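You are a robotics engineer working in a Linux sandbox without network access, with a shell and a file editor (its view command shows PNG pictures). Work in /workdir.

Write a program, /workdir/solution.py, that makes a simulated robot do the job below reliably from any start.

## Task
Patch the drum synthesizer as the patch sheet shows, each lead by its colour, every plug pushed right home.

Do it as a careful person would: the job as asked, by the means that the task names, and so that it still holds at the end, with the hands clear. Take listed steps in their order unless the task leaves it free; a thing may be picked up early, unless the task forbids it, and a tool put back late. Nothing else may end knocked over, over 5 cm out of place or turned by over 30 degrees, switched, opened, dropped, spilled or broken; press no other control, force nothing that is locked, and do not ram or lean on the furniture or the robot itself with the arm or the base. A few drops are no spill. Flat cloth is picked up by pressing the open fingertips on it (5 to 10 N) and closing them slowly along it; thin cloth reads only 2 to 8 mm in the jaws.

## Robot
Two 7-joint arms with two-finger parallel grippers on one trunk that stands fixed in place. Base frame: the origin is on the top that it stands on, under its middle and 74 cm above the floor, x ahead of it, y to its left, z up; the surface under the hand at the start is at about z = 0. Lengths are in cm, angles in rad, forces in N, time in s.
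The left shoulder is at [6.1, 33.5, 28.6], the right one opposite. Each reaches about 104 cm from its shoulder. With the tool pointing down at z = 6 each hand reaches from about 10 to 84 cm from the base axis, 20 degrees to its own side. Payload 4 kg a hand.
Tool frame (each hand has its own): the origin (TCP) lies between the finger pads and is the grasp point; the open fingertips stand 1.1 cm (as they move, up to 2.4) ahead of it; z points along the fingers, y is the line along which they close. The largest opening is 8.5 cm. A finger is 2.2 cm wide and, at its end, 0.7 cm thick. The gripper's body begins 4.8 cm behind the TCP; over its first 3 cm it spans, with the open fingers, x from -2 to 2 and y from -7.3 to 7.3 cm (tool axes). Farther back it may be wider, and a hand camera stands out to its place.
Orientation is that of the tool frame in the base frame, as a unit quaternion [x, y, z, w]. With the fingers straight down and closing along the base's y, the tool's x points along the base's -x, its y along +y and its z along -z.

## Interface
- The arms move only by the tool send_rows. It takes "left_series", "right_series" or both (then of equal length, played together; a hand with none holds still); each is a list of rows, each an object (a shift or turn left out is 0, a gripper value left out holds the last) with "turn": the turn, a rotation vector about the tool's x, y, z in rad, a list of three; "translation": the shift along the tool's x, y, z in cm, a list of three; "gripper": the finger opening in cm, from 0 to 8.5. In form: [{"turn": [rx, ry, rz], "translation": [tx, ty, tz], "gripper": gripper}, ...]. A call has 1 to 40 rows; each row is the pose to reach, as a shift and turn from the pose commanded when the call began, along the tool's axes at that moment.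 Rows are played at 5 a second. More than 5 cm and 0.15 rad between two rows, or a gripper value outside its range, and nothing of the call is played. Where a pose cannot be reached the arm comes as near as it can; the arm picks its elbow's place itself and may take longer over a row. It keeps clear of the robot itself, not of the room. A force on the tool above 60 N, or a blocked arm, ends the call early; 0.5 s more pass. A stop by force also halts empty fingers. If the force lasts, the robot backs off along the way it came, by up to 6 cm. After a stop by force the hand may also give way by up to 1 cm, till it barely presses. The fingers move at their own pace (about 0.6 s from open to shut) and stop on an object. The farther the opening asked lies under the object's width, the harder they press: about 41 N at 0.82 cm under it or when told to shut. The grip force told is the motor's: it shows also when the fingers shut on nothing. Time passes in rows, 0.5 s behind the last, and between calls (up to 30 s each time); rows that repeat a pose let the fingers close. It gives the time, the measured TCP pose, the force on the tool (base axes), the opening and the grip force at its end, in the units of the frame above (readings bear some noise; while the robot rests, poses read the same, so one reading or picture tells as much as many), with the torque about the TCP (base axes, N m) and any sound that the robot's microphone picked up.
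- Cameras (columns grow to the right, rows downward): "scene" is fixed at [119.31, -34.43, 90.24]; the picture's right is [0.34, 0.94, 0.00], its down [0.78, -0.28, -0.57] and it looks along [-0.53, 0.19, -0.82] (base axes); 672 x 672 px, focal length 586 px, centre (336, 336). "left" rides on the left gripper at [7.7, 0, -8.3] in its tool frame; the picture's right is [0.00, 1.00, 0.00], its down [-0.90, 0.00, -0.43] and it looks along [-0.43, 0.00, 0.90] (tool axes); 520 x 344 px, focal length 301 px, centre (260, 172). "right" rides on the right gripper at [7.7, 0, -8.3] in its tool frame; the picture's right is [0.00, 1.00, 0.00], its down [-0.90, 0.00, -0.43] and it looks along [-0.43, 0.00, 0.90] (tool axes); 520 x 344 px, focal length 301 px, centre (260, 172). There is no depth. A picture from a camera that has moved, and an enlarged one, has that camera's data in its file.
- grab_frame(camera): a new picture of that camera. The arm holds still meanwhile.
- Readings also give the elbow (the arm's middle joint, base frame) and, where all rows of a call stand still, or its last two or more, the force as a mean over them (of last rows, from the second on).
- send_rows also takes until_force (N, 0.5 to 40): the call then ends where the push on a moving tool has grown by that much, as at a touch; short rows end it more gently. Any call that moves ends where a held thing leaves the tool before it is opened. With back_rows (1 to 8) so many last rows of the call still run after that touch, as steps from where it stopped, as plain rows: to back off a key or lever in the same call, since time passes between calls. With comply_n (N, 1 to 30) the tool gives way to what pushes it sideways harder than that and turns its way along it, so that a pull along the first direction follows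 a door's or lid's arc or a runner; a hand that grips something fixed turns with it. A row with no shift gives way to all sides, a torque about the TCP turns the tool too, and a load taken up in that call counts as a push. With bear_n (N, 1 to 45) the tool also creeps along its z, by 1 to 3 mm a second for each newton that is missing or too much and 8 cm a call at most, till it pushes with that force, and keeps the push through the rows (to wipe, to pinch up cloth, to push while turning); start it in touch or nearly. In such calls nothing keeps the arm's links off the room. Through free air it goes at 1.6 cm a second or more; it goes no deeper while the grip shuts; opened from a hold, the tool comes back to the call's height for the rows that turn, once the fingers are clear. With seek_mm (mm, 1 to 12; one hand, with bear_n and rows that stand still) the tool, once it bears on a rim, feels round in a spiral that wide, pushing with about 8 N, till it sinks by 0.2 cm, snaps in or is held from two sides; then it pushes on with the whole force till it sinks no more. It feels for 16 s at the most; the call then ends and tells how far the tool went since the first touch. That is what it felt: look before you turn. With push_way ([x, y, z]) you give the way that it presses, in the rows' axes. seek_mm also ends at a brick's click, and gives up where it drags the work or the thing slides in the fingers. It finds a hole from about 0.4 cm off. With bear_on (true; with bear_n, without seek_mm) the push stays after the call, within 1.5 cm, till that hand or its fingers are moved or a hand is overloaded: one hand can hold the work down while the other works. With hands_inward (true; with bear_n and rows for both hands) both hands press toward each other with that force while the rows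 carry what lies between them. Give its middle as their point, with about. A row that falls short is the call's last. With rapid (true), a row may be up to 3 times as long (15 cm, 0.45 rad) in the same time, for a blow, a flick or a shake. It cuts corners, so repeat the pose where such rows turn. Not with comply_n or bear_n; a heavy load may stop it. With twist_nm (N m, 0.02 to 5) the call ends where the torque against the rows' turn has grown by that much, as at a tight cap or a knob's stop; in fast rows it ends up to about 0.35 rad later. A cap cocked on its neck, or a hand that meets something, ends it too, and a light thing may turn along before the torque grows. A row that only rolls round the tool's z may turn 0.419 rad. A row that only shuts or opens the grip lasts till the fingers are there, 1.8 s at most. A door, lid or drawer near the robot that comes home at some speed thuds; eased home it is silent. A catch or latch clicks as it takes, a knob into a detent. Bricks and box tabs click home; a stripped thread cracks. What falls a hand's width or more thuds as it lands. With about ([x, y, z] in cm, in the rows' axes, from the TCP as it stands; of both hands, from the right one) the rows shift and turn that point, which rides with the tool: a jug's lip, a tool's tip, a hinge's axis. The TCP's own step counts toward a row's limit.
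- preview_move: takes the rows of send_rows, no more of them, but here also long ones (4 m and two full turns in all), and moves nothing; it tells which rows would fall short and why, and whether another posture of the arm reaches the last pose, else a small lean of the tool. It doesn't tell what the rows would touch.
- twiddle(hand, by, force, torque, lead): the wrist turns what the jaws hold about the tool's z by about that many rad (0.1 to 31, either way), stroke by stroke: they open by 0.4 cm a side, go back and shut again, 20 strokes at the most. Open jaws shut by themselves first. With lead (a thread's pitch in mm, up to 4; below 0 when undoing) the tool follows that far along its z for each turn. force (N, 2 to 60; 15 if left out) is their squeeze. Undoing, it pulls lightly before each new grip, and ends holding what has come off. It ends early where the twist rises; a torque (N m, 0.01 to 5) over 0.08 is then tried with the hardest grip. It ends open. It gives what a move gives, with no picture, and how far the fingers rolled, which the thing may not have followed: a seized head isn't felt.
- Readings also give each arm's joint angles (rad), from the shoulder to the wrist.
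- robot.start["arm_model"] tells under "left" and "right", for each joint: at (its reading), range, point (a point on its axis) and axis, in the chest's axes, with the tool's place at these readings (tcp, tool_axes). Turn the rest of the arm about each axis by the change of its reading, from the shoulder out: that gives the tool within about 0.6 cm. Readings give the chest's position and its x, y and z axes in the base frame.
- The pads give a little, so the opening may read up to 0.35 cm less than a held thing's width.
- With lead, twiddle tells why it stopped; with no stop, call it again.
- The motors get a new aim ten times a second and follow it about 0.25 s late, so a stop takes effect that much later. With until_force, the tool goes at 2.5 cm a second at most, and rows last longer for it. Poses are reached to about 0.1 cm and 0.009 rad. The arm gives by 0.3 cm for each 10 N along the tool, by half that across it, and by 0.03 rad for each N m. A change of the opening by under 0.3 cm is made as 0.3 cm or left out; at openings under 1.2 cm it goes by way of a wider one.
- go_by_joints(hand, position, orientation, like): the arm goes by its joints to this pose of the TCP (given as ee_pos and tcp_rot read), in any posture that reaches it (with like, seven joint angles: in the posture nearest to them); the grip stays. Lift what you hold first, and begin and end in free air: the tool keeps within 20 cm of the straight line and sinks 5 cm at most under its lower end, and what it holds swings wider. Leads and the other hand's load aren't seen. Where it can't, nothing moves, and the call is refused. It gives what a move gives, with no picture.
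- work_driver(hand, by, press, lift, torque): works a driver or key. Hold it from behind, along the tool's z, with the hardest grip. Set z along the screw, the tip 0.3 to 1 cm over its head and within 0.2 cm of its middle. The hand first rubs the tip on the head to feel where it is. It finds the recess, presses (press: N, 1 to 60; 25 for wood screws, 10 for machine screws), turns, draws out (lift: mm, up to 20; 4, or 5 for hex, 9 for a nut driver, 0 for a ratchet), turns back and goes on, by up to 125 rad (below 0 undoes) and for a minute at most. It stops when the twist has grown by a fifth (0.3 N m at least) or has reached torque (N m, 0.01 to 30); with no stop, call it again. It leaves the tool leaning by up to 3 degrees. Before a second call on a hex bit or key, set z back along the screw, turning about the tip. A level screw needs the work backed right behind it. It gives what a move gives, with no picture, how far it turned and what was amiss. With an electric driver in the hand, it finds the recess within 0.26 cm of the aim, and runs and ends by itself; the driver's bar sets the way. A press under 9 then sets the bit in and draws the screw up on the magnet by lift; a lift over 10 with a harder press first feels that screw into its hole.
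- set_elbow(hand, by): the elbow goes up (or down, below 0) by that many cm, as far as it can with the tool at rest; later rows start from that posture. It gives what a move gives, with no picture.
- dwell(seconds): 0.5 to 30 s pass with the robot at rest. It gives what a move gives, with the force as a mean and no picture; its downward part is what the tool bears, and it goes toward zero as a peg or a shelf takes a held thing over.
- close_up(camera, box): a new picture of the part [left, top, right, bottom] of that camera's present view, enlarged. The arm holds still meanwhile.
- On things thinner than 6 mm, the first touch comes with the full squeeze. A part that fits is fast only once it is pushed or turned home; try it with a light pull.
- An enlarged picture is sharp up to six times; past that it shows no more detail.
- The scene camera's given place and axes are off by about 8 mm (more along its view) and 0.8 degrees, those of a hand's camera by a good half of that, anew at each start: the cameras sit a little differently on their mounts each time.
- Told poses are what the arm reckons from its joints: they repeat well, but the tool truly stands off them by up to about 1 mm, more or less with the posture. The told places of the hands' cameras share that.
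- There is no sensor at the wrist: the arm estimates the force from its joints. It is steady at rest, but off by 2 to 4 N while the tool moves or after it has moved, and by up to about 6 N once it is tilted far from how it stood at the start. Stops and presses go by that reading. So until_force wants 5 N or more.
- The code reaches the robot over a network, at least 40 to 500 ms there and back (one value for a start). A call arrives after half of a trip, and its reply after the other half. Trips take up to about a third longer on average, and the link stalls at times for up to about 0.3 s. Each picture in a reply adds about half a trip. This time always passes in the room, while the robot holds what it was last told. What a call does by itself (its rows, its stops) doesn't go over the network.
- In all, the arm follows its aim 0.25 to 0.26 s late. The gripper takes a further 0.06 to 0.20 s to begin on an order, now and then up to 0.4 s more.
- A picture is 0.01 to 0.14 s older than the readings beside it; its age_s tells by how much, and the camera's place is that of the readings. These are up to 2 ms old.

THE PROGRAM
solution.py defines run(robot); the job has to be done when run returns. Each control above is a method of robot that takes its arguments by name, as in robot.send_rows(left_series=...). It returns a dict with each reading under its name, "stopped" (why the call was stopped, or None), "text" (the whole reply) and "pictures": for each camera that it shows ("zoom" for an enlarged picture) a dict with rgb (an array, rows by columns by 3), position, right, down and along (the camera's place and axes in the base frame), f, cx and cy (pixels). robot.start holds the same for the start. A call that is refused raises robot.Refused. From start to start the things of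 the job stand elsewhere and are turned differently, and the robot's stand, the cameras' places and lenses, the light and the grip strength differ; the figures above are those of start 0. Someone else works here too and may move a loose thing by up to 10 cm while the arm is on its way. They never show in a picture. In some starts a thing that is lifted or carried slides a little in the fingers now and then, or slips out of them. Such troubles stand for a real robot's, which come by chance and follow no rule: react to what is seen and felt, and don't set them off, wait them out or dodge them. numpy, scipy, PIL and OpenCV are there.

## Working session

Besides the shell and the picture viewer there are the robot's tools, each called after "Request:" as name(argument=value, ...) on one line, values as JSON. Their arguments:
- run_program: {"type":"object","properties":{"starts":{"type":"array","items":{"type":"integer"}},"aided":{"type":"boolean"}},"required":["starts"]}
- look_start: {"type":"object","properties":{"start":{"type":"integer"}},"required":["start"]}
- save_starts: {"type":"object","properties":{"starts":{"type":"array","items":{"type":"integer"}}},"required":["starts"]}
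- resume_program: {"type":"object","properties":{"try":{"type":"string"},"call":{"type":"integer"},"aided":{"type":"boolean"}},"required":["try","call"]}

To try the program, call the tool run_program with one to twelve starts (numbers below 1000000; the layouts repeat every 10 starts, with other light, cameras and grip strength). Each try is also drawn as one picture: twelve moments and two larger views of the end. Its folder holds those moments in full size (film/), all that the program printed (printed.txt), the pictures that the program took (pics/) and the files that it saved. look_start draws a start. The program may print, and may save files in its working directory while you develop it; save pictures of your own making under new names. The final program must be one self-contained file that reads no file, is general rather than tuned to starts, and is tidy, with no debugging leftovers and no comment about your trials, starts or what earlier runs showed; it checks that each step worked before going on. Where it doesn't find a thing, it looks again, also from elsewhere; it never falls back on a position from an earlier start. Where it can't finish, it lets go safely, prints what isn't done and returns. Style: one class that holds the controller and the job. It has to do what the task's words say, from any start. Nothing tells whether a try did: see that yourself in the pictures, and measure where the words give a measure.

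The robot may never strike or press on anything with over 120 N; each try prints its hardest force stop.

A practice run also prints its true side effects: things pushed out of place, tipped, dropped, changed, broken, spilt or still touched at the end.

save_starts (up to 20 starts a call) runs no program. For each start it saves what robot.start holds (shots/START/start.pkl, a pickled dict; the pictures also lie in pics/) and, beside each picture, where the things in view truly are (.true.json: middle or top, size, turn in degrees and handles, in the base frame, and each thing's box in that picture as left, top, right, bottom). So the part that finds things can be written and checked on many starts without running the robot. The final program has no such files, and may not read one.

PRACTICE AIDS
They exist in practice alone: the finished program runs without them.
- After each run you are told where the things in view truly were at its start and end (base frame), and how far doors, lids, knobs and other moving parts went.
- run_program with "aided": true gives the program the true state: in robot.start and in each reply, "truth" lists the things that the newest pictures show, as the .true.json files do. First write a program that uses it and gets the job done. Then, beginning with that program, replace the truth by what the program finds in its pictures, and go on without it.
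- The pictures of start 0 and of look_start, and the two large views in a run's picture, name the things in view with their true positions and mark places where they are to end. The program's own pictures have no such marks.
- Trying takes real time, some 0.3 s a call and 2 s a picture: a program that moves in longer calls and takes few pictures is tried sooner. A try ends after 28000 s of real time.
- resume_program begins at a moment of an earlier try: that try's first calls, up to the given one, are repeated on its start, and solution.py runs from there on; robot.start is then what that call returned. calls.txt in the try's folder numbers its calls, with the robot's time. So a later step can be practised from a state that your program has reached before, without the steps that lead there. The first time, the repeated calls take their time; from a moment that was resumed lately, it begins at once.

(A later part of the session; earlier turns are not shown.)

```bash
cd /workdir && cat src/5_job.py
```

```text
    # ------------------------------------------------------------------ looking about

    def viewpoint(self, target, like, distance=22., across=None, way=-2.5 * UP):
        """Plan to see a target much this way and with the tool much like this; from two sides of a line if given."""
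        yaw, tilt, roll, far = grid(bearing(like[:, 0]) + np.arange(0, 360, 20) * DEG, np.arange(-30, 91, 15) * DEG,
                                    np.array([-25, 0, 25]) * DEG, distance + np.arange(0, 25, 6))
        R = turn(heading(yaw), roll) @ tool(yaw, tilt)
        sight = R @ SIGHT
        p = target - far[:, None] * sight - R @ self.mount[self.hand][0]
        cost = 0.7 * (3 - (like * R).sum((1, 2))) + length(way) - sight @ way + 0.06 * (far - distance)
        places = [p]
        if across is not None:
            aside = unit(np.cross(sight, across))
            aside *= np.where(dot(aside, p - self.pose()[0]) > 0, 0.2, -0.2) * far[:, None]
            places = [p - aside, p + aside]
        for place in places:
            cost[self.headroom(place, R) < -1] = np.inf
            left = np.flatnonzero(np.isfinite(cost))
            cost[left[self.hand_room(place[left], R[left], AJAR) < 3]] = np.inf
        return self.choose(cost, R, *places)

    def facing(self, yaw, tilt):
        """Tool axes turned by yaw from the way that the synthesizer faces."""
        return tool(self.yaw(self.synth) - np.pi / 2 + yaw, tilt)

    def survey(self):
        """Find the synthesizer, its mat and the sheet, and read which jacks each lead joins."""
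        for swing in (0, 0.6, -0.6):
            for self.hand in HANDS[::-1]:
                self.rest(swing)
            view = self.picture('scene')
            _, (middle, R) = self.find_synth(view, np.array([60, 0, MAT + HEIGHT]), np.arange(0, 360, 4) * DEG, (170, 170), 2)
            close = self.picture('scene', middle, 50)
            likeness, self.synth = self.find_synth(close, middle, bearing(R[:, 0]) + np.arange(-4, 4.1, 0.5) * DEG, (46, 22), 5)
            if likeness < 0.5:
                continue
            self.centre_on_rings(close)
            marks = self.find_sheet(view) or ()
            self.patch = {colour: [k for k, mark in enumerate(marks) if mark == colour] for colour in COLOURS if colour in marks}
            self.hand = min(HANDS, key=lambda hand: length(self.arms[hand].shoulder - self.synth[0]))
            if self.patch and all(len(jacks) == 2 for jacks in self.patch.values()) and self.calibrate(close):
                view, close = (self.mounted(taken, self.mount_error['scene']) for taken in (view, close))
                self.find_mat(view)
                self.find_sheet(view)
                self.portray(close)
                return
        raise Setback('the synthesizer or its sheet was not found')

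    def calibrate(self, close):
        """See the jacks from several sides, to learn just where they are and how the cameras sit."""
        sightings = [(close, self.find_rings(close))]
        for yaw, tilt in ((-60, 45), (60, 45), (90, 0), (0, 15), (-90, 0), (0, 50), (180, 30)):
            plan = self.viewpoint(self.synth[0], self.facing(yaw * DEG, tilt * DEG), 27.)
            if not plan:
                continue
            self.travel(plan)
            view, known = self.picture(self.hand), self.synth
            yaws = self.yaw(known) + np.arange(-3, 3.1, 0.5) * DEG
            likeness, found = self.find_synth(view, known[0], yaws, (38, 22), 5)
            self.synth = found if likeness > 0.35 else known
            sightings = [(seen, rings) for seen, rings in (*sightings, (view, self.find_rings(view))) if len(rings) >= 3]
            self.synth = known
            shown = [sum(jack in rings for _, rings in sightings) for jack in range(len(JACKS))]
            if sightings and self.adjust(sightings) < 0.08 and len(sightings) >= 5 and min(shown) >= 2:
                return True
        return False

    def colour_of(self, jack):
        return next(colour for colour, jacks in self.patch.items() if jack in jacks)

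    def free_jacks(self, colour):
        return [jack for jack in self.patch[colour] if jack not in self.seated]

    def spot(self, view, colour):
        """Note where a lead's loose plugs are, or last were if they are hidden; tell whether it lies free."""
        count, found, closer = len(self.free_jacks(colour)), [], []
        for guess in self.spot_plugs(view, colour)[:count + 2]:
            if len(found) < count and not any(in_view(close, guess.shoulder, 100) for close in closer):
                closer.append(self.picture('scene', behind(guess, 10), 42))
                found += self.apart([plug for plug in self.spot_plugs(closer[-1], colour) if plug.score > 0.72], found)
        self.loose[colour] = (found + self.apart(self.loose[colour], found))[:count]
        return len(found) > 1 and self.lies_free(closer[-1], found[:2])

    @staticmethod
    def apart(plugs, others):
        return [plug for plug in plugs if all(length(behind(plug, 1.6) - behind(other, 1.6)) > 1.4 for other in others)]

    def to_synth(self, points):
        return box_distance(self.from_synth(points), *SYNTH_PARTS[0])

    def guesses(self, colour):
        """Where loose plugs of a colour seem to be, the easiest to take first; looks ever further."""
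        def trouble(plug):
            plan = self.grasp(plug)
            return (plan.cost if plan else 9) + 0.1 * self.to_synth(plug.shoulder)

        yield from sorted(self.loose[colour], key=trouble)
        self.rest()
        self.track()
        view = self.picture('scene')
        self.spot(view, colour)
        yield from self.loose[colour]
        for x, y in ((24, 0), (-26, 0), (0, -10), (0, 8), (-30, 22), (42, -5)):
            target = self.on_synth([x, y, -3])
            plan = self.viewpoint(target, self.facing(0, 15 * DEG), 36.)
            if plan:
                self.travel(plan)
                plugs = self.spot_plugs(self.picture(self.hand, target, 40), colour)
                yield from [plug for plug in plugs[:2] if plug.score > (0.75 if colour == 'white' else 0.6)]
        yield from self.spot_plugs(view, colour)[:3]

    def examine(self, guess):
        """Look closely at a plug from two sides; at its cable too, if its barrel seems hard to take."""
        plan = self.grasp(guess)
        target = behind(guess, 1 if plan and plan.cost < EASY else 5)
        outward = tool(bearing(target - self.arms[self.hand].shoulder), 30 * DEG)
        plan = self.viewpoint(target, plan.R if plan else outward, across=guess.axis)
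        if not plan:
            return None
        self.travel(plan)
        views = [self.picture(self.hand, target, 24)]
        self.move(plan.places[1], opening=AJAR)
        views.append(self.picture(self.hand, target, 24))
        for pair in (views, views[::-1]):
            plugs = [max((self.fit_plug(pair, way) for way in (plug, reversed_plug(plug))), key=lambda way: way.score)
                     for plug in self.spot_plugs(pair[0], guess.colour)[:3]]
            plugs = [plug for plug in plugs if plug.score > (0.77 if self.setbacks[guess.colour] < 3 else 0.7)]
            if plugs:
                plug = max(plugs, key=lambda plug: plug.score - 0.1 * min(length(plug.shoulder - guess.shoulder), 5))
                plug.cable = self.follow(views, plug)
                return plug
        return None

    # ------------------------------------------------------------------ picking up

    def neighbours(self, plug):
        """The other loose plugs, as rods."""
        others = [other for colour, plugs in self.loose.items()
                  for other in (self.apart(plugs, [plug]) if colour == plug.colour else plugs)]
        return [(behind(other, -PIN), behind(other, BARREL), RADIUS) for other in others]

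    def approach(self, plug, cost, p, R, opening, floor, spare):
        """Choose among grasps; one whose fingers have to stay more than spare higher to clear the floor is no good."""
        points, radii = self.hull(p, R, opening)
        lift = np.maximum(floor - 0.02 - (points[..., 2] - radii).min(1), 0)
        p, points, left = p + lift[:, None] * UP, points + lift[:, None, None] * UP, np.flatnonzero(lift < spare)
        cost = np.where(lift < spare, cost + (lift / 0.3) ** 2, np.inf)
        cost += self.setbacks[plug.colour] * self.rng.random(len(p))
        gap = self.hand_room(p[left], R[left], opening[left])
        crowd = rod_distance(points[left, :12], self.neighbours(plug)).min(1)
        cost[left] += np.where(gap < 0.25, np.inf, 0.6 * ramp(gap, 1, 0.25) + 3 * ramp(crowd, 0.3, -0.3))
        plan = self.choose(cost, R, p + np.maximum(-self.headroom(p, R), 6)[:, None] * UP, p, p + 11 * UP)
        if plan:
            plan.opening, plan.lift = opening[plan.index], lift[plan.index]
        return plan

    def grasp(self, plug):
        """Plan to take a plug by its barrel, with the fingers tilted towards its tip."""
        tilt, skew, roll = grid(np.array([0, 12, 18, 24, 30, 37, 44, 51, 57]) * DEG, np.arange(-30, 31, 7.5) * DEG,
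                                np.array([-60, -35, -16, -8, 0, 8, 16, 35, 60]) * DEG)
        yaw, pitch = bearing(plug.axis) + skew, np.arcsin(plug.axis[2])
        R = turn(heading(yaw, pitch), roll) @ tool(yaw, tilt + pitch)
        pinch = np.array([-PAD, 0, TIP]) + np.minimum(LYING / np.maximum(np.sin(tilt), 0.1), 1.7)[:, None] * [1, 0, 0]
        pinch[tilt == 0] = PAD, 0, TIP - LYING
        depth = (pinch[:, 0] + PAD) * np.sin(tilt) + (TIP - pinch[:, 2]) * np.cos(tilt)
        half = np.where(tilt > 0, 0.6, PAD)[:, None]
        p = behind(plug, GRIP_AT + half - 0.7 * skew[:, None] ** 2) + half * heading(yaw, pitch) - apply(R, pinch)
        cost = (0.3 * ((tilt - 31 * DEG) / (15 * DEG)) ** 2 + (skew / (30 * DEG)) ** 2 + (roll / (25 * DEG)) ** 2
                + ((LYING - depth) / 0.3) ** 2)
        floor = min(self.support(behind(plug, 1.6)), behind(plug, 1.6)[2] - 0.4)
        plan = self.approach(plug, cost, p, R, AJAR + 2.6 * abs(np.tan(skew)), floor, depth - 0.2)
        if plan:
            axis = np.array([np.cos(tilt[plan.index]), 0, np.sin(tilt[plan.index])])
            plan.held = make_plug(plug.colour, pinch[plan.index] - plan.lift * plan.R[2] * [1, 0, 1] + GRIP_AT * axis, axis)
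        return plan

    def nip(self, plug):
        """Plan to take a plug by its cable, which the fingers may meet much more askew."""
        k, back, skew, tilt = grid([k for k in (3, 4, 6, 8, 11) if k < len(plug.cable) - 1], (0, 1),
                                   np.arange(-70, 71, 10) * DEG, np.array([8, 20, 30, 40, 50, 60]) * DEG)
        if not len(k):
            return None
        at, way = plug.cable[k], plug.cable[k - 1] - plug.cable[k + 1]
        R = tool(bearing(way) + skew + np.pi * back, tilt)
        floor = np.minimum(self.support(at), at[:, 2] - THIN)
        depth = np.minimum(at[:, 2] - floor, 0.9)
        pinch = np.array([-PAD, 0, TIP]) + (depth / (np.sin(tilt) + np.cos(tilt)))[:, None] * [1, 0, -1]
        askew = np.arcsin(abs(dot(unit(way), R[:, :, 1])[:, 0]))
        cost = 0.15 * k + 0.02 * k ** 2 + 3 * back + (askew / (45 * DEG)) ** 3 + ((tilt - 30 * DEG) / (40 * DEG)) ** 2
        plan = self.approach(plug, cost, at - apply(R, pinch), R, AJAR + 1.4 * np.tan(askew), floor, 0.1)
        if plan:
            i = plan.index
            axis = np.array([np.cos(tilt[i]), 0, np.sin(tilt[i])]) * (1 - 2 * back[i])
            plan.held = make_plug(plug.colour, pinch[i] + (k[i] + BARREL + RELIEF) * axis, axis)
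        return plan

    def shove(self, plug):
        """Plan to wipe a plug away from the end of the synthesizer that it lies by, with the shut fingers."""
        middle = behind(plug, BARREL / 2)
        x, _, z = self.from_synth(middle)
        if abs(x) < END - 1 or z > -2 or self.to_synth(middle) > 4.5:
            return None
        out = np.sign(x) * self.synth[1][:, 0]
        yaw, tilt, inset = grid(bearing(out) + np.arange(0, 360, 15) * DEG, np.arange(-30, 31, 10) * DEG, np.arange(0, 2.5, 0.3))
        R = tool(yaw, tilt)
        p = middle - inset[:, None] * out - TIP * R[:, :, 2]
        cost = 4.5 - inset + abs(tilt) + 1.5 * ramp(rod_distance(middle + 7 * out, self.neighbours(plug)), 4, 1)
        cost[self.hand_room(p, R, 0.) < 0.25] = np.inf
        plan = self.choose(cost, R, p + np.maximum(-self.headroom(p, R), 6)[:, None] * UP, p, p + 8 * out)
        if plan:
            plan.held = None
        return plan

    def way_to_take(self, plug):
        """Plan to take a plug by its barrel if that is easy, else to get at it in the least troublesome way."""
        plan, setbacks = self.grasp(plug), self.setbacks[plug.colour]
        if plan and plan.cost < EASY - setbacks % 2:
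            return plan
        plans = [plan for plan in (plan, self.nip(plug), self.shove(plug)) if plan]
        return min(plans, key=lambda plan: plan.cost + 2 * setbacks * self.rng.random(), default=None)

    def find_loose(self, colour):
        """A loose plug of the colour, and a plan to get at it."""
        found = []
        for guess in self.guesses(colour):
            if self.apart([guess], found):
                plug = self.examine(guess)
                self.loose[colour] = self.apart(self.loose[colour], [guess, plug or guess]) + [plug] * bool(plug)
                plan = plug and self.way_to_take(plug)
                if plan:
                    return plug, plan
                found += self.apart([plug] * bool(plug), found)
            if len(found) == len(self.free_jacks(colour)):
                raise Setback('its plug lies where it cannot be taken')
        raise Setback('no plug was found within reach')

    def pick(self, colour):
        """Take a plug by its barrel; one that lies badly is first brought to lie better."""
        for _ in range(4):
            plug, plan = self.find_loose(colour)
            self.travel(plan)
            self.move(plan.places[1] + 6 * UP, until_force=10)
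            if not plan.held:
                self.wipe(plug, plan)
            elif self.grip_place(plan.held) > BARREL:
                self.take(plug, plan, self.close_on_cable, 0.45)
                self.lay_down()
            else:
                return self.take(plug, plan, self.close_on_barrel, 0.15)
        raise Setback('its plug lies where it cannot be taken')

    def wipe(self, plug, plan):
        _, start, end = plan.places
        self.grip(0)
        self.move(start + 2.5 * UP, until_force=12)
        self.slide(start - 1.2 * UP, step=0.4, until_force=6)
        start, R = self.aim[self.hand]
        self.rows([(start + t * (end - start) * [1, 1, 0], R) for t in np.linspace(0, 1, 24)],
                  bear_n=5, push_way=(-R[2]).tolist())
        self.loose[plug.colour] = [*self.apart(self.loose[plug.colour], [plug]),
                                   make_plug(plug.colour, plug.shoulder + 0.8 * (end - start) * [1, 1, 0], plug.axis)]
        self.climb(6)
< truncated lines 263-356 >
...-------------------------------------------------------- plugging in

    def stand_up(self, jack):
        """Swing the plug in the fingers till it points nearly along them, its tail on the synthesizer's edge."""
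        self.track()
        place = self.grip_place(self.held)
        pinch, tail, edge = behind(self.held, place), min(3., BARREL + RELIEF - 0.3 - place), -PAD - 0.2
        slant = np.arcsin(min((pinch[0] - edge) / tail, 0.85))
        last, slant = pinch[2] - tail * np.cos(slant), min(0.85 * slant, self.slant(self.held))
        axis = np.array([np.sin(slant), 0, np.cos(slant)])
        expected = make_plug(self.held.colour, pinch + place * axis, axis)
        x, tilt = grid(np.arange(-14, 14.1, 1.), np.arange(17, 36, 3) * DEG)
        R, corner = self.facing(0 * x, tilt), self.on_synth(np.column_stack([x, 0 * x + FRONT, 0 * x]))
        first, end = corner - R @ [edge, 0, TIP + 0.7], corner - R @ [edge, 0, last]
        gap = self.hand_room(end + 0.8 * R[:, :, 0], R, self.opening())
        cost = 3 * tilt + 0.05 * abs(x - JACKS[jack, 0]) + 0.02 * length(corner - self.pose()[0]) + 0.3 * ramp(abs(x), 10, 14)
        cost += 0.5 * ramp(rod_distance(corner, [(a, a + UP, 0) for a in self.on_synth(JACKS[list(self.seated)])]), 6, 4.5)
        cost[(gap < 0.7) | ((end + R @ behind(expected, -PIN))[:, 2] < self.mat[0][2] + 0.45)] = np.inf
        plan = self.choose(cost, R, first + self.synth[1] @ [0, -4, 12], first, end)
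        self.travel(plan)
        _, first, end = plan.places
        self.move(first + 4 * UP, until_force=12)
        self.move(first, until_force=12)
        stopped = self.slide(end, step=0.35, until_force=30)
        for _ in range(2):
            lag = end - self.pose()[0]
            if not stopped and length(lag) > 0.35:
                stopped = self.slide(self.aim[self.hand][0] + 0.7 * lag, step=0.35, until_force=15)
        self.held = expected
        self.slide(end + plan.R @ [0.8, 0, -0.5], step=0.5)
        self.move(first + self.synth[1] @ [0, -2, 13])
        self.look_in_hand()

    def upright(self, jack, held):
        """Plan to bring a plug so held straight down into a jack, and to rise from there over the cables."""
        yaw, others = np.arange(0, 360, 15) * DEG, self.seated - {jack}
        R = tool(yaw, -self.slant(held))
        home = self.on_synth(JACKS[jack]) - R @ held.shoulder
        self.seated, seated = others, self.seated
        gap = self.hand_room(home, R, AJAR, skip=6)
        self.seated = seated
        cables = [(at + 4 * UP, at + 14 * UP, 0) for at in self.on_synth(JACKS[list(others)])]
        crowd = ramp(rod_distance(self.hull(home, R, AJAR)[0][:, -len(BALLS):], cables) - BALLS[:, 3], 4, -2).mean(1)
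        winding = (1 - np.cos(yaw - bearing(self.pose()[1][:, 0]))) * (0.2 if self.anchor is None else 0.5)
        cost = np.where(gap < 0, np.inf, 0.7 * ramp(gap, 0.7, 0) + 2 * crowd + winding)
        cost += 0.5 * self.setbacks[held.colour] * self.rng.random(len(R))
        return self.choose(cost, R, home + 13 * UP, home, home + 22 * UP) or self.choose(cost, R, home + 13 * UP, home)

    def tip_height(self):
        p, R = self.pose()
        return (p + R @ behind(self.held, -PIN))[2] - self.synth[0][2]

    def bear_down(self, force, rows, **options):
        self.rows([self.aim[self.hand]] * rows, bear_n=force, push_way=(-self.aim[self.hand][1][2]).tolist(), **options)

    def insert(self, jack):
        """Bring the held plug over its jack and plug it in; tell whether it went home."""
        plan = self.upright(jack, self.held)
        if not plan:
            return False
        self.travel(plan)
        self.move(plan.places[1] + HOVER * UP, until_force=10)
        if not self.track() and self.plug_in(jack, (0, *SWEEPS)):
            return True
        self.slide(plan.places[0], until_force=10)
        return False

    def plug_in(self, jack, sweeps):
        """From over the jack, push the plug home; a cable that gets under it keeps it out and has to be swept aside."""
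        for radius in sweeps:
            self.look_in_hand()
            turned = self.aim[self.hand][1]
            R = tool(bearing(turned[:, 0]), -self.slant(self.held))
            if np.sum(R * turned) < 1 + 2 * np.cos(15 * DEG):
                break
            home, self.snapped = self.on_synth(JACKS[jack]) - R @ self.held.shoulder, False
            self.slide(home + (PIN + 1.1) * UP, R, step=1, until_force=10)
            if radius:
                self.sweep(home + (PIN + 0.12) * UP, radius)
            self.slide(home + (PIN - 1.5) * UP, step=0.25, until_force=6)
            if self.tip_height() < -0.7 or self.seek():
                if self.push(20, 28, 36) or self.push_neck(jack):
                    return True
                self.retake(jack, GRIP_AT)
            self.slide(home + HOVER * UP, step=1)
        return False

    def seek(self):
        """Feel round for the hole; tell whether the pin sank into it before the search ran out."""
        began = self.readings['time_s']
        self.bear_down(15, 3, seek_mm=7)
        return self.tip_height() < (-0.3 if self.readings['time_s'] < began + 15 else -1.2)

    def sweep(self, middle, radius):
        """Lead the tip of the held plug out from the middle, round a circle and back."""
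        R, yaws = self.aim[self.hand][1], self.rng.uniform(0, 7) + self.rng.choice((-1, 1)) * np.linspace(0, 7, 22)
        reach = radius * np.r_[0, 0.35, 0.7, np.ones(len(yaws)), 0.5, 0]
        self.slide(middle, step=0.3, until_force=6)
        self.rows([(p, R) for p in middle + reach[:, None] * heading(np.pad(yaws, (3, 2), 'edge'))], until_force=10)
        self.slide(middle + 0.2 * UP, step=0.5)

    def push(self, *forces):
        """Push down ever harder till the plug snaps home, then ease off; tell whether it did."""
        for force in forces:
            self.bear_down(force, 11 if force == forces[0] else 6)
            if self.snapped:
                self.bear_down(max(force, 32), 6)
                break
        self.bear_down(2, 7)
        return self.snapped

    def retake(self, jack, place):
        """Take the plug that stands in a jack, taken to be nearly home, that far behind its shoulder."""
        self.grip(AJAR)
        self.held.shoulder = self.held.shoulder + (place - self.grip_place(self.held)) * self.held.axis
        self.slide(self.on_synth(JACKS[jack]) + 2 * THIN * UP - self.aim[self.hand][1] @ self.held.shoulder,
                   step=0.5, until_force=12)
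        self.grip(0)

    def push_neck(self, jack):
        """Push a plug by its neck, where the fingers can't slip; tell whether it snapped home."""
        for _ in range(2):
            self.retake(jack, NECK)
            on_neck = not self.on_barrel()
            if self.push(30, 45) or on_neck:
                break
        return self.snapped

    # ------------------------------------------------------------------ the job

    def tether(self, colour):
        """Note where the lead is made fast, if it is; give that jack."""
        mate = min(self.seated.intersection(self.patch[colour]), default=None)
        self.anchor = None if mate is None else self.on_synth(JACKS[mate]) + 5 * UP
        return mate

    def patch_plug(self, colour):
        """Bring one loose plug of the colour into one of its jacks."""
        mate = self.tether(colour)
        if mate is not None and self.setbacks[colour] % 4 == 2:
            self.hoist(mate)
        else:
            self.pick(colour)
        jack = min(self.free_jacks(colour), key=lambda jack: length(self.on_synth(JACKS[jack]) - self.pose()[0]))
        self.look_in_hand()
        for _ in range(3):
            self.stand_up(jack)
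            if self.insert(jack):
                self.seated.add(jack)
                self.pressed.discard(jack)
                return self.let_go()
        raise Setback('the plug did not go into its jack')

    def straddle(self, jack):
        """Bring the open fingers down round the cable over a seated plug, which then counts as held."""
        colour, axis = self.colour_of(jack), heading(0, 65 * DEG)
        held = make_plug(colour, TIP * UP + GRIP_AT * axis, axis)
        plan = self.upright(jack, held)
        self.travel(plan)
        self.move(plan.places[1] + NECK * UP, until_force=12)
        self.seated.discard(jack)
        self.tether(colour)
        self.held = held

    def unplug(self, jack):
        self.retake(jack, GRIP_AT)
        self.slide(self.aim[self.hand][0] + HOVER * UP, step=1)
        self.tugged = False

    def hoist(self, jack):
        """Draw out a seated plug and lift its lead by it, to let the other plug down on the free part of the mat."""
        self.straddle(jack)
        self.unplug(jack)
        self.rise(14, until_force=10)
        (start, turned), landing = self.aim[self.hand], self.mat[0] + 19 * self.mat[1][:, 0]
        top, swing = grid(np.arange(60, 86, 5), np.arange(30, 111, 20) * DEG)
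        R = turn(unit(np.cross(start - self.arms[self.hand].shoulder, UP)), swing) @ turned
        over = [place * [1, 1, 0] + z[:, None] * UP for place, z in ((start, top), (landing, top), (landing, 0 * top + 38))]
        plan = self.choose(swing - 0.2 * top, R, *over)
        if not plan:
            raise Setback('the lead cannot be lifted clear')
        for place in plan.places:
            self.move(place, plan.R, until_force=9)
        self.loose[self.held.colour] = []

    def reseat(self, jack):
        """Push home a plug that stands in its jack; if that has been done before, plug it in afresh."""
        self.straddle(jack)
        self.pressed ^= {jack}
        if jack in self.pressed:
            self.push_neck(jack)
        else:
            self.unplug(jack)
            if not self.plug_in(jack, SWEEPS):
                raise Setback('the plug did not go into its jack')
        self.seated.add(jack)
        self.let_go()

    def take_stock(self):
        """Look afresh at where everything is, and at which jacks have their plugs."""
        self.rest()
        self.track(exactly=True)
        self.find_sheet(self.picture('scene'))
        view = self.picture('scene', self.synth[0], 36)
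        for colour, jacks in self.patch.items():
            for jack in jacks:
                likeness = self.stands_in(view, colour, jack)
                if likeness > 0.8:
                    self.seated.add(jack)
                elif likeness < 0.6 and self.tugged:
                    self.seated.discard(jack)
        self.tugged = False

    def inspect(self):
        """Pictures of the plugs from low down, for each side that the hand gets to."""
        sides = []
        for yaw in self.yaw(self.synth) + np.arange(30, 360, 60) * DEG:
            way = heading(yaw, -35 * DEG)
            plan = self.viewpoint(self.synth[0], self.pose()[1], 33., way=25 * way)
            if plan and plan.R @ SIGHT @ way > 0.92 and self.attempt('Inspecting', self.travel, plan):
                sides.append([self.picture(self.hand, self.on_synth([x, 0, 1]), 12) for x in (-9.5, 0, 9.5)])
        return sides

    def find_proud(self):
        """Note the seated plugs that don't look right home; one that was pressed gets the benefit of the doubt."""
        sides = self.inspect()
        self.proud = set()
        for jack, gap in self.gaps(sides).items() if sides else ():
            likeness = max(self.stands_in(view, self.colour_of(jack), jack) for views in sides for view in views)
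            if gap > (0.22 if jack in self.pressed else 0.12) or likeness < (0.6 if jack in self.pressed else 0.68):
                self.proud.add(jack)

    def attempt(self, title, step, *arguments):
        """Do a step; after a setback, get the hand free and empty. Tell whether it worked."""
        try:
            step(*arguments)
            return True
        except (Setback, self.robot.Refused) as setback:
            print(f'{title}: {setback}.')
        try:
            snagged = self.slide(self.aim[self.hand][0] + max(0., 19 - self.pose()[0][2]) * UP, step=1.5, until_force=8)
            if self.held and snagged:
                raise Setback('the lead is caught')
            if self.held:
                self.lay_down()
        except (Setback, self.robot.Refused):
            self.held = None
            self.slide(self.aim[self.hand][0] * [1, 1, 0], until_force=6)
            self.grip(AJAR)
            self.slide(self.aim[self.hand][0] + 6 * UP)
        self.grip(AJAR)
        return False

    def next_colour(self):
        """The lead to work on: one that is half done, else the nearest that lies free; those that give trouble wait."""
        ranks = {colour: (self.setbacks[colour] // 4, len(self.free_jacks(colour))) for colour in self.patch
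                 if self.free_jacks(colour) and self.setbacks[colour] < 12}
        self.track()
        view, choice = self.picture('scene'), []
        for colour in ranks:
            if ranks[colour] == min(ranks.values()):
                free = self.spot(view, colour)
                choice.append((not free, min((self.to_synth(plug.shoulder) for plug in self.loose[colour]), default=50), colour))
        return min(choice)[2] if choice else None

    def patch_all(self):
        """Plug in every plug that can be."""
        for _ in range(60):
            if self.tugged:
                self.attempt('Taking stock', self.take_stock)
            colour = self.next_colour()
            if not colour:
                return
            free = len(self.free_jacks(colour))
            self.attempt(f'The {colour} lead', self.patch_plug, colour)
            self.setbacks[colour] = 0 if len(self.free_jacks(colour)) < free else self.setbacks[colour] + 1
            if self.setbacks[colour] % 2 == 0 < self.setbacks[colour]:
                self.attempt('Taking stock', self.take_stock)

    def finish(self):
        """Patch, look the work over and mend it, till nothing is amiss."""
        for chances in range(6, -1, -1):
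            self.patch_all()
            self.attempt('Taking stock', self.take_stock)
            self.find_proud()
            if not chances or not (self.proud or self.next_colour()):
                return
            for jack in sorted(self.proud):
                colour = self.colour_of(jack)
                self.setbacks[colour] += not self.attempt(f'The {colour} lead', self.reseat, jack)

    def run(self):
        try:
            for self.hand in HANDS:
                self.slide(self.aim[self.hand][0] + 10 * UP, opening=AJAR)
            self.survey()
            self.finish()
            self.rest()
        except (Setback, self.robot.Refused) as setback:
            print(f'Stopped: {setback}.')
        left = [colour for colour, jacks in self.patch.items() if not set(jacks) <= self.seated - self.proud]
        print('All leads are patched.' if self.patch and not left else f'Not done: {", ".join(left) or "any lead"}.')


def run(robot):
    Patcher(robot).run()
```

```bash
cd /workdir && sed -n 260,360p src/5_job.py; cat src/2_init.py
```

```text
        self.loose[plug.colour] = [*self.apart(self.loose[plug.colour], [plug]),
                                   make_plug(plug.colour, plug.shoulder + 0.8 * (end - start) * [1, 1, 0], plug.axis)]
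        self.climb(6)

    def take(self, plug, plan, close, deeper):
        """From over a plug, feel down to what it lies on, close the fingers and lift it."""
        _, low, high = plan.places
        self.grip(plan.opening)
        if self.plug_score(self.picture(self.hand), plug.colour, plug.shoulder[None], plug.axis[None], (0.2, 0.3))[0] < 0.3:
            if self.grip_place(plan.held) < BARREL:
                raise Setback('the plug has moved')
        self.move(low + 2.5 * UP, until_force=12)
        if self.slide(low - deeper * UP, step=0.4, until_force=7) and self.pose()[0][2] > low[2] + 0.5:
            raise Setback('something is under the fingers')
        self.held = close(plan)
        self.loose[plug.colour] = self.apart(self.loose[plug.colour], [plug])
        self.move(high, until_force=12)

    def close_on_cable(self, plan):
        self.grip(0)
        if not 0.1 < self.opening() < 0.55:
            self.grip(plan.opening)
            raise Setback('the fingers did not close on the cable')
        return plan.held

    def close_on_barrel(self, plan):
        """Shut the fingers, which turns the plug in line with them; take it anew till it is held at the right place."""
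        for chances in (2, 1, 0):
            self.grip(0)
            if not 0.25 < self.opening() < 1.6:
                break
            held = self.fit_held(plan.held, 0.4 + 0.5 * (plan.opening - AJAR) + (not self.on_barrel()))
            error = (held.shoulder - plan.held.shoulder) @ plan.held.axis
            if self.on_barrel() and (-0.75 < error < 0.5 or not chances):
                return held
            self.grip(AJAR + 0.3)
            target = self.aim[self.hand][0] + error * plan.R @ plan.held.axis
            self.slide(target + 0.25 * UP, step=0.5, until_force=10)
            self.slide(target, step=0.5, until_force=7)
        self.grip(plan.opening)
        raise Setback('the fingers did not close on the barrel')

    def on_barrel(self):
        return 1.1 < self.opening() < 1.6

    def look_in_hand(self):
        """Measure the held plug, and make sure that it is held well enough to be plugged in."""
        self.held = self.fit_held(self.held)
        if not (self.on_barrel() and self.slant(self.held) > -0.1 and 0.4 < self.grip_place(self.held) < 2.5):
            raise Setback('the plug has to be taken anew')

    # ------------------------------------------------------------------ laying down

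    def landings(self):
        """Places beside the synthesizer and directions for the held plug, each with the trouble of taking it there."""
        x, y, yaw = grid((-54, -50, -46, -42, 12, 17, 22), (-10, -4, 2, 8), np.arange(0, 360, 24) * DEG)
        place = self.mat[0] + np.column_stack([x, y, 0 * x]) @ self.mat[1].T
        place[:, 2] = self.support(place)
        retake = np.full(len(place), 7.)
        for tilt in (30 * DEG, 48 * DEG):
            R = tool(yaw, tilt)
            p = place + UP - TIP * R[:, :, 2]
            gap, chains = self.hand_room(p, R, AJAR), np.stack([p + 11 * UP, p + 2 * heading(yaw)], 1)
            retake = np.minimum(retake, self.postures(chains, R[:, None])[0] + 1.5 * ramp(gap, 4, 0.5) + 7 * (gap < 0.5))
        leads = [(tip, tip + 4 * (rear - tip), radius) for tip, rear, radius in self.neighbours(self.held)]
        cost = (2 * retake + 0.12 * length(place - self.pose()[0]) + 2 * ramp(rod_distance(place, leads), 5, 1)
                + 3 * ramp(length(place - self.arms[self.hand].shoulder), 88, 100)
                + self.setbacks[self.held.colour] * self.rng.random(len(place)))
        if self.anchor is not None:
            cost += np.where(length(place - self.anchor) > CABLE - 8, np.inf, 1 - np.cos(yaw - bearing(place - self.anchor)))
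        return place, yaw, cost

    def lay_down(self):
        """Put the held plug down where it can be taken well; one that dangles is drawn along till it lies."""
        place, yaw, cost = self.landings()
        slant, reach = self.slant(self.held), self.grip_place(self.held)
        k, droop = grid(np.arange(len(cost)), (0, 0.3, 0.6, -0.5, -1) if reach > BARREL + RELIEF else (0, 0.3, 0.6))
        R = tool(yaw[k] + np.pi * (slant < 0), np.clip(np.copysign(np.pi / 2 - droop, slant) - slant, -0.5, 0.95))
        p = place[k] - (reach - GRIP_AT) * heading(yaw[k]) - TIP * R[:, :, 2]
        points, radii = self.hull(p, R, AJAR)
        p[:, 2] += np.maximum(place[k, 2], self.support(p)) + 0.3 - (points[..., 2] - radii).min(1)
        spin = 3 - (self.pose()[1] * R).sum((1, 2))
        cost = np.where(self.hand_room(p, R, AJAR) < 1, np.inf, cost[k] + abs(droop) + 0.3 * spin)
        plan = self.choose(cost, R, p + max(14, reach + PIN + 2) * UP + (reach + 1) * heading(yaw[k]), p)
        self.travel(plan)
        self.slide(plan.places[1], until_force=7)
        k = k[plan.index]
        self.loose[self.held.colour].append(make_plug(self.held.colour, place[k] + heading(yaw[k]) * GRIP_AT + LYING * UP,
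                                                      heading(yaw[k])))
        self.let_go()

    def let_go(self):
        self.held, self.snapped = None, False
        self.grip(AJAR)
        self.climb(6)

    # ------------------------------------------------------------------ plugging in

    def stand_up(self, jack):
        """Swing the plug in the fingers till it points nearly along them, its tail on the synthesizer's edge."""
        self.track()
class Patcher:
    """The controller of both arms, and the job."""

    def __init__(self, robot):
        self.robot, self.readings = robot, robot.start
        self.rng = np.random.default_rng(0)
        self.arms = {hand: self.read_arm(hand) for hand in HANDS}
        self.aim = {hand: self.pose(hand) for hand in HANDS}
        self.hand, self.held, self.anchor = HANDS[0], None, None
        self.mount_error = {camera: np.zeros(6) for camera in ('scene', *HANDS)}
        self.first_view = {camera: self.make_view(camera, raw) for camera, raw in robot.start['pictures'].items()}
        self.mount = {}
        for hand in HANDS:
            (p, R), (at, turned) = self.pose(hand), self.first_view[hand].told
            self.mount[hand] = R.T @ (at - p), R.T @ turned
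        self.synth = self.mat = self.sheet = self.portrait = None
        self.patch, self.seated, self.pressed, self.proud = {}, set(), set(), set()
        self.snapped = self.tugged = False
        self.loose = {colour: [] for colour in COLOURS}
        self.setbacks = dict.fromkeys(COLOURS, 0)
```

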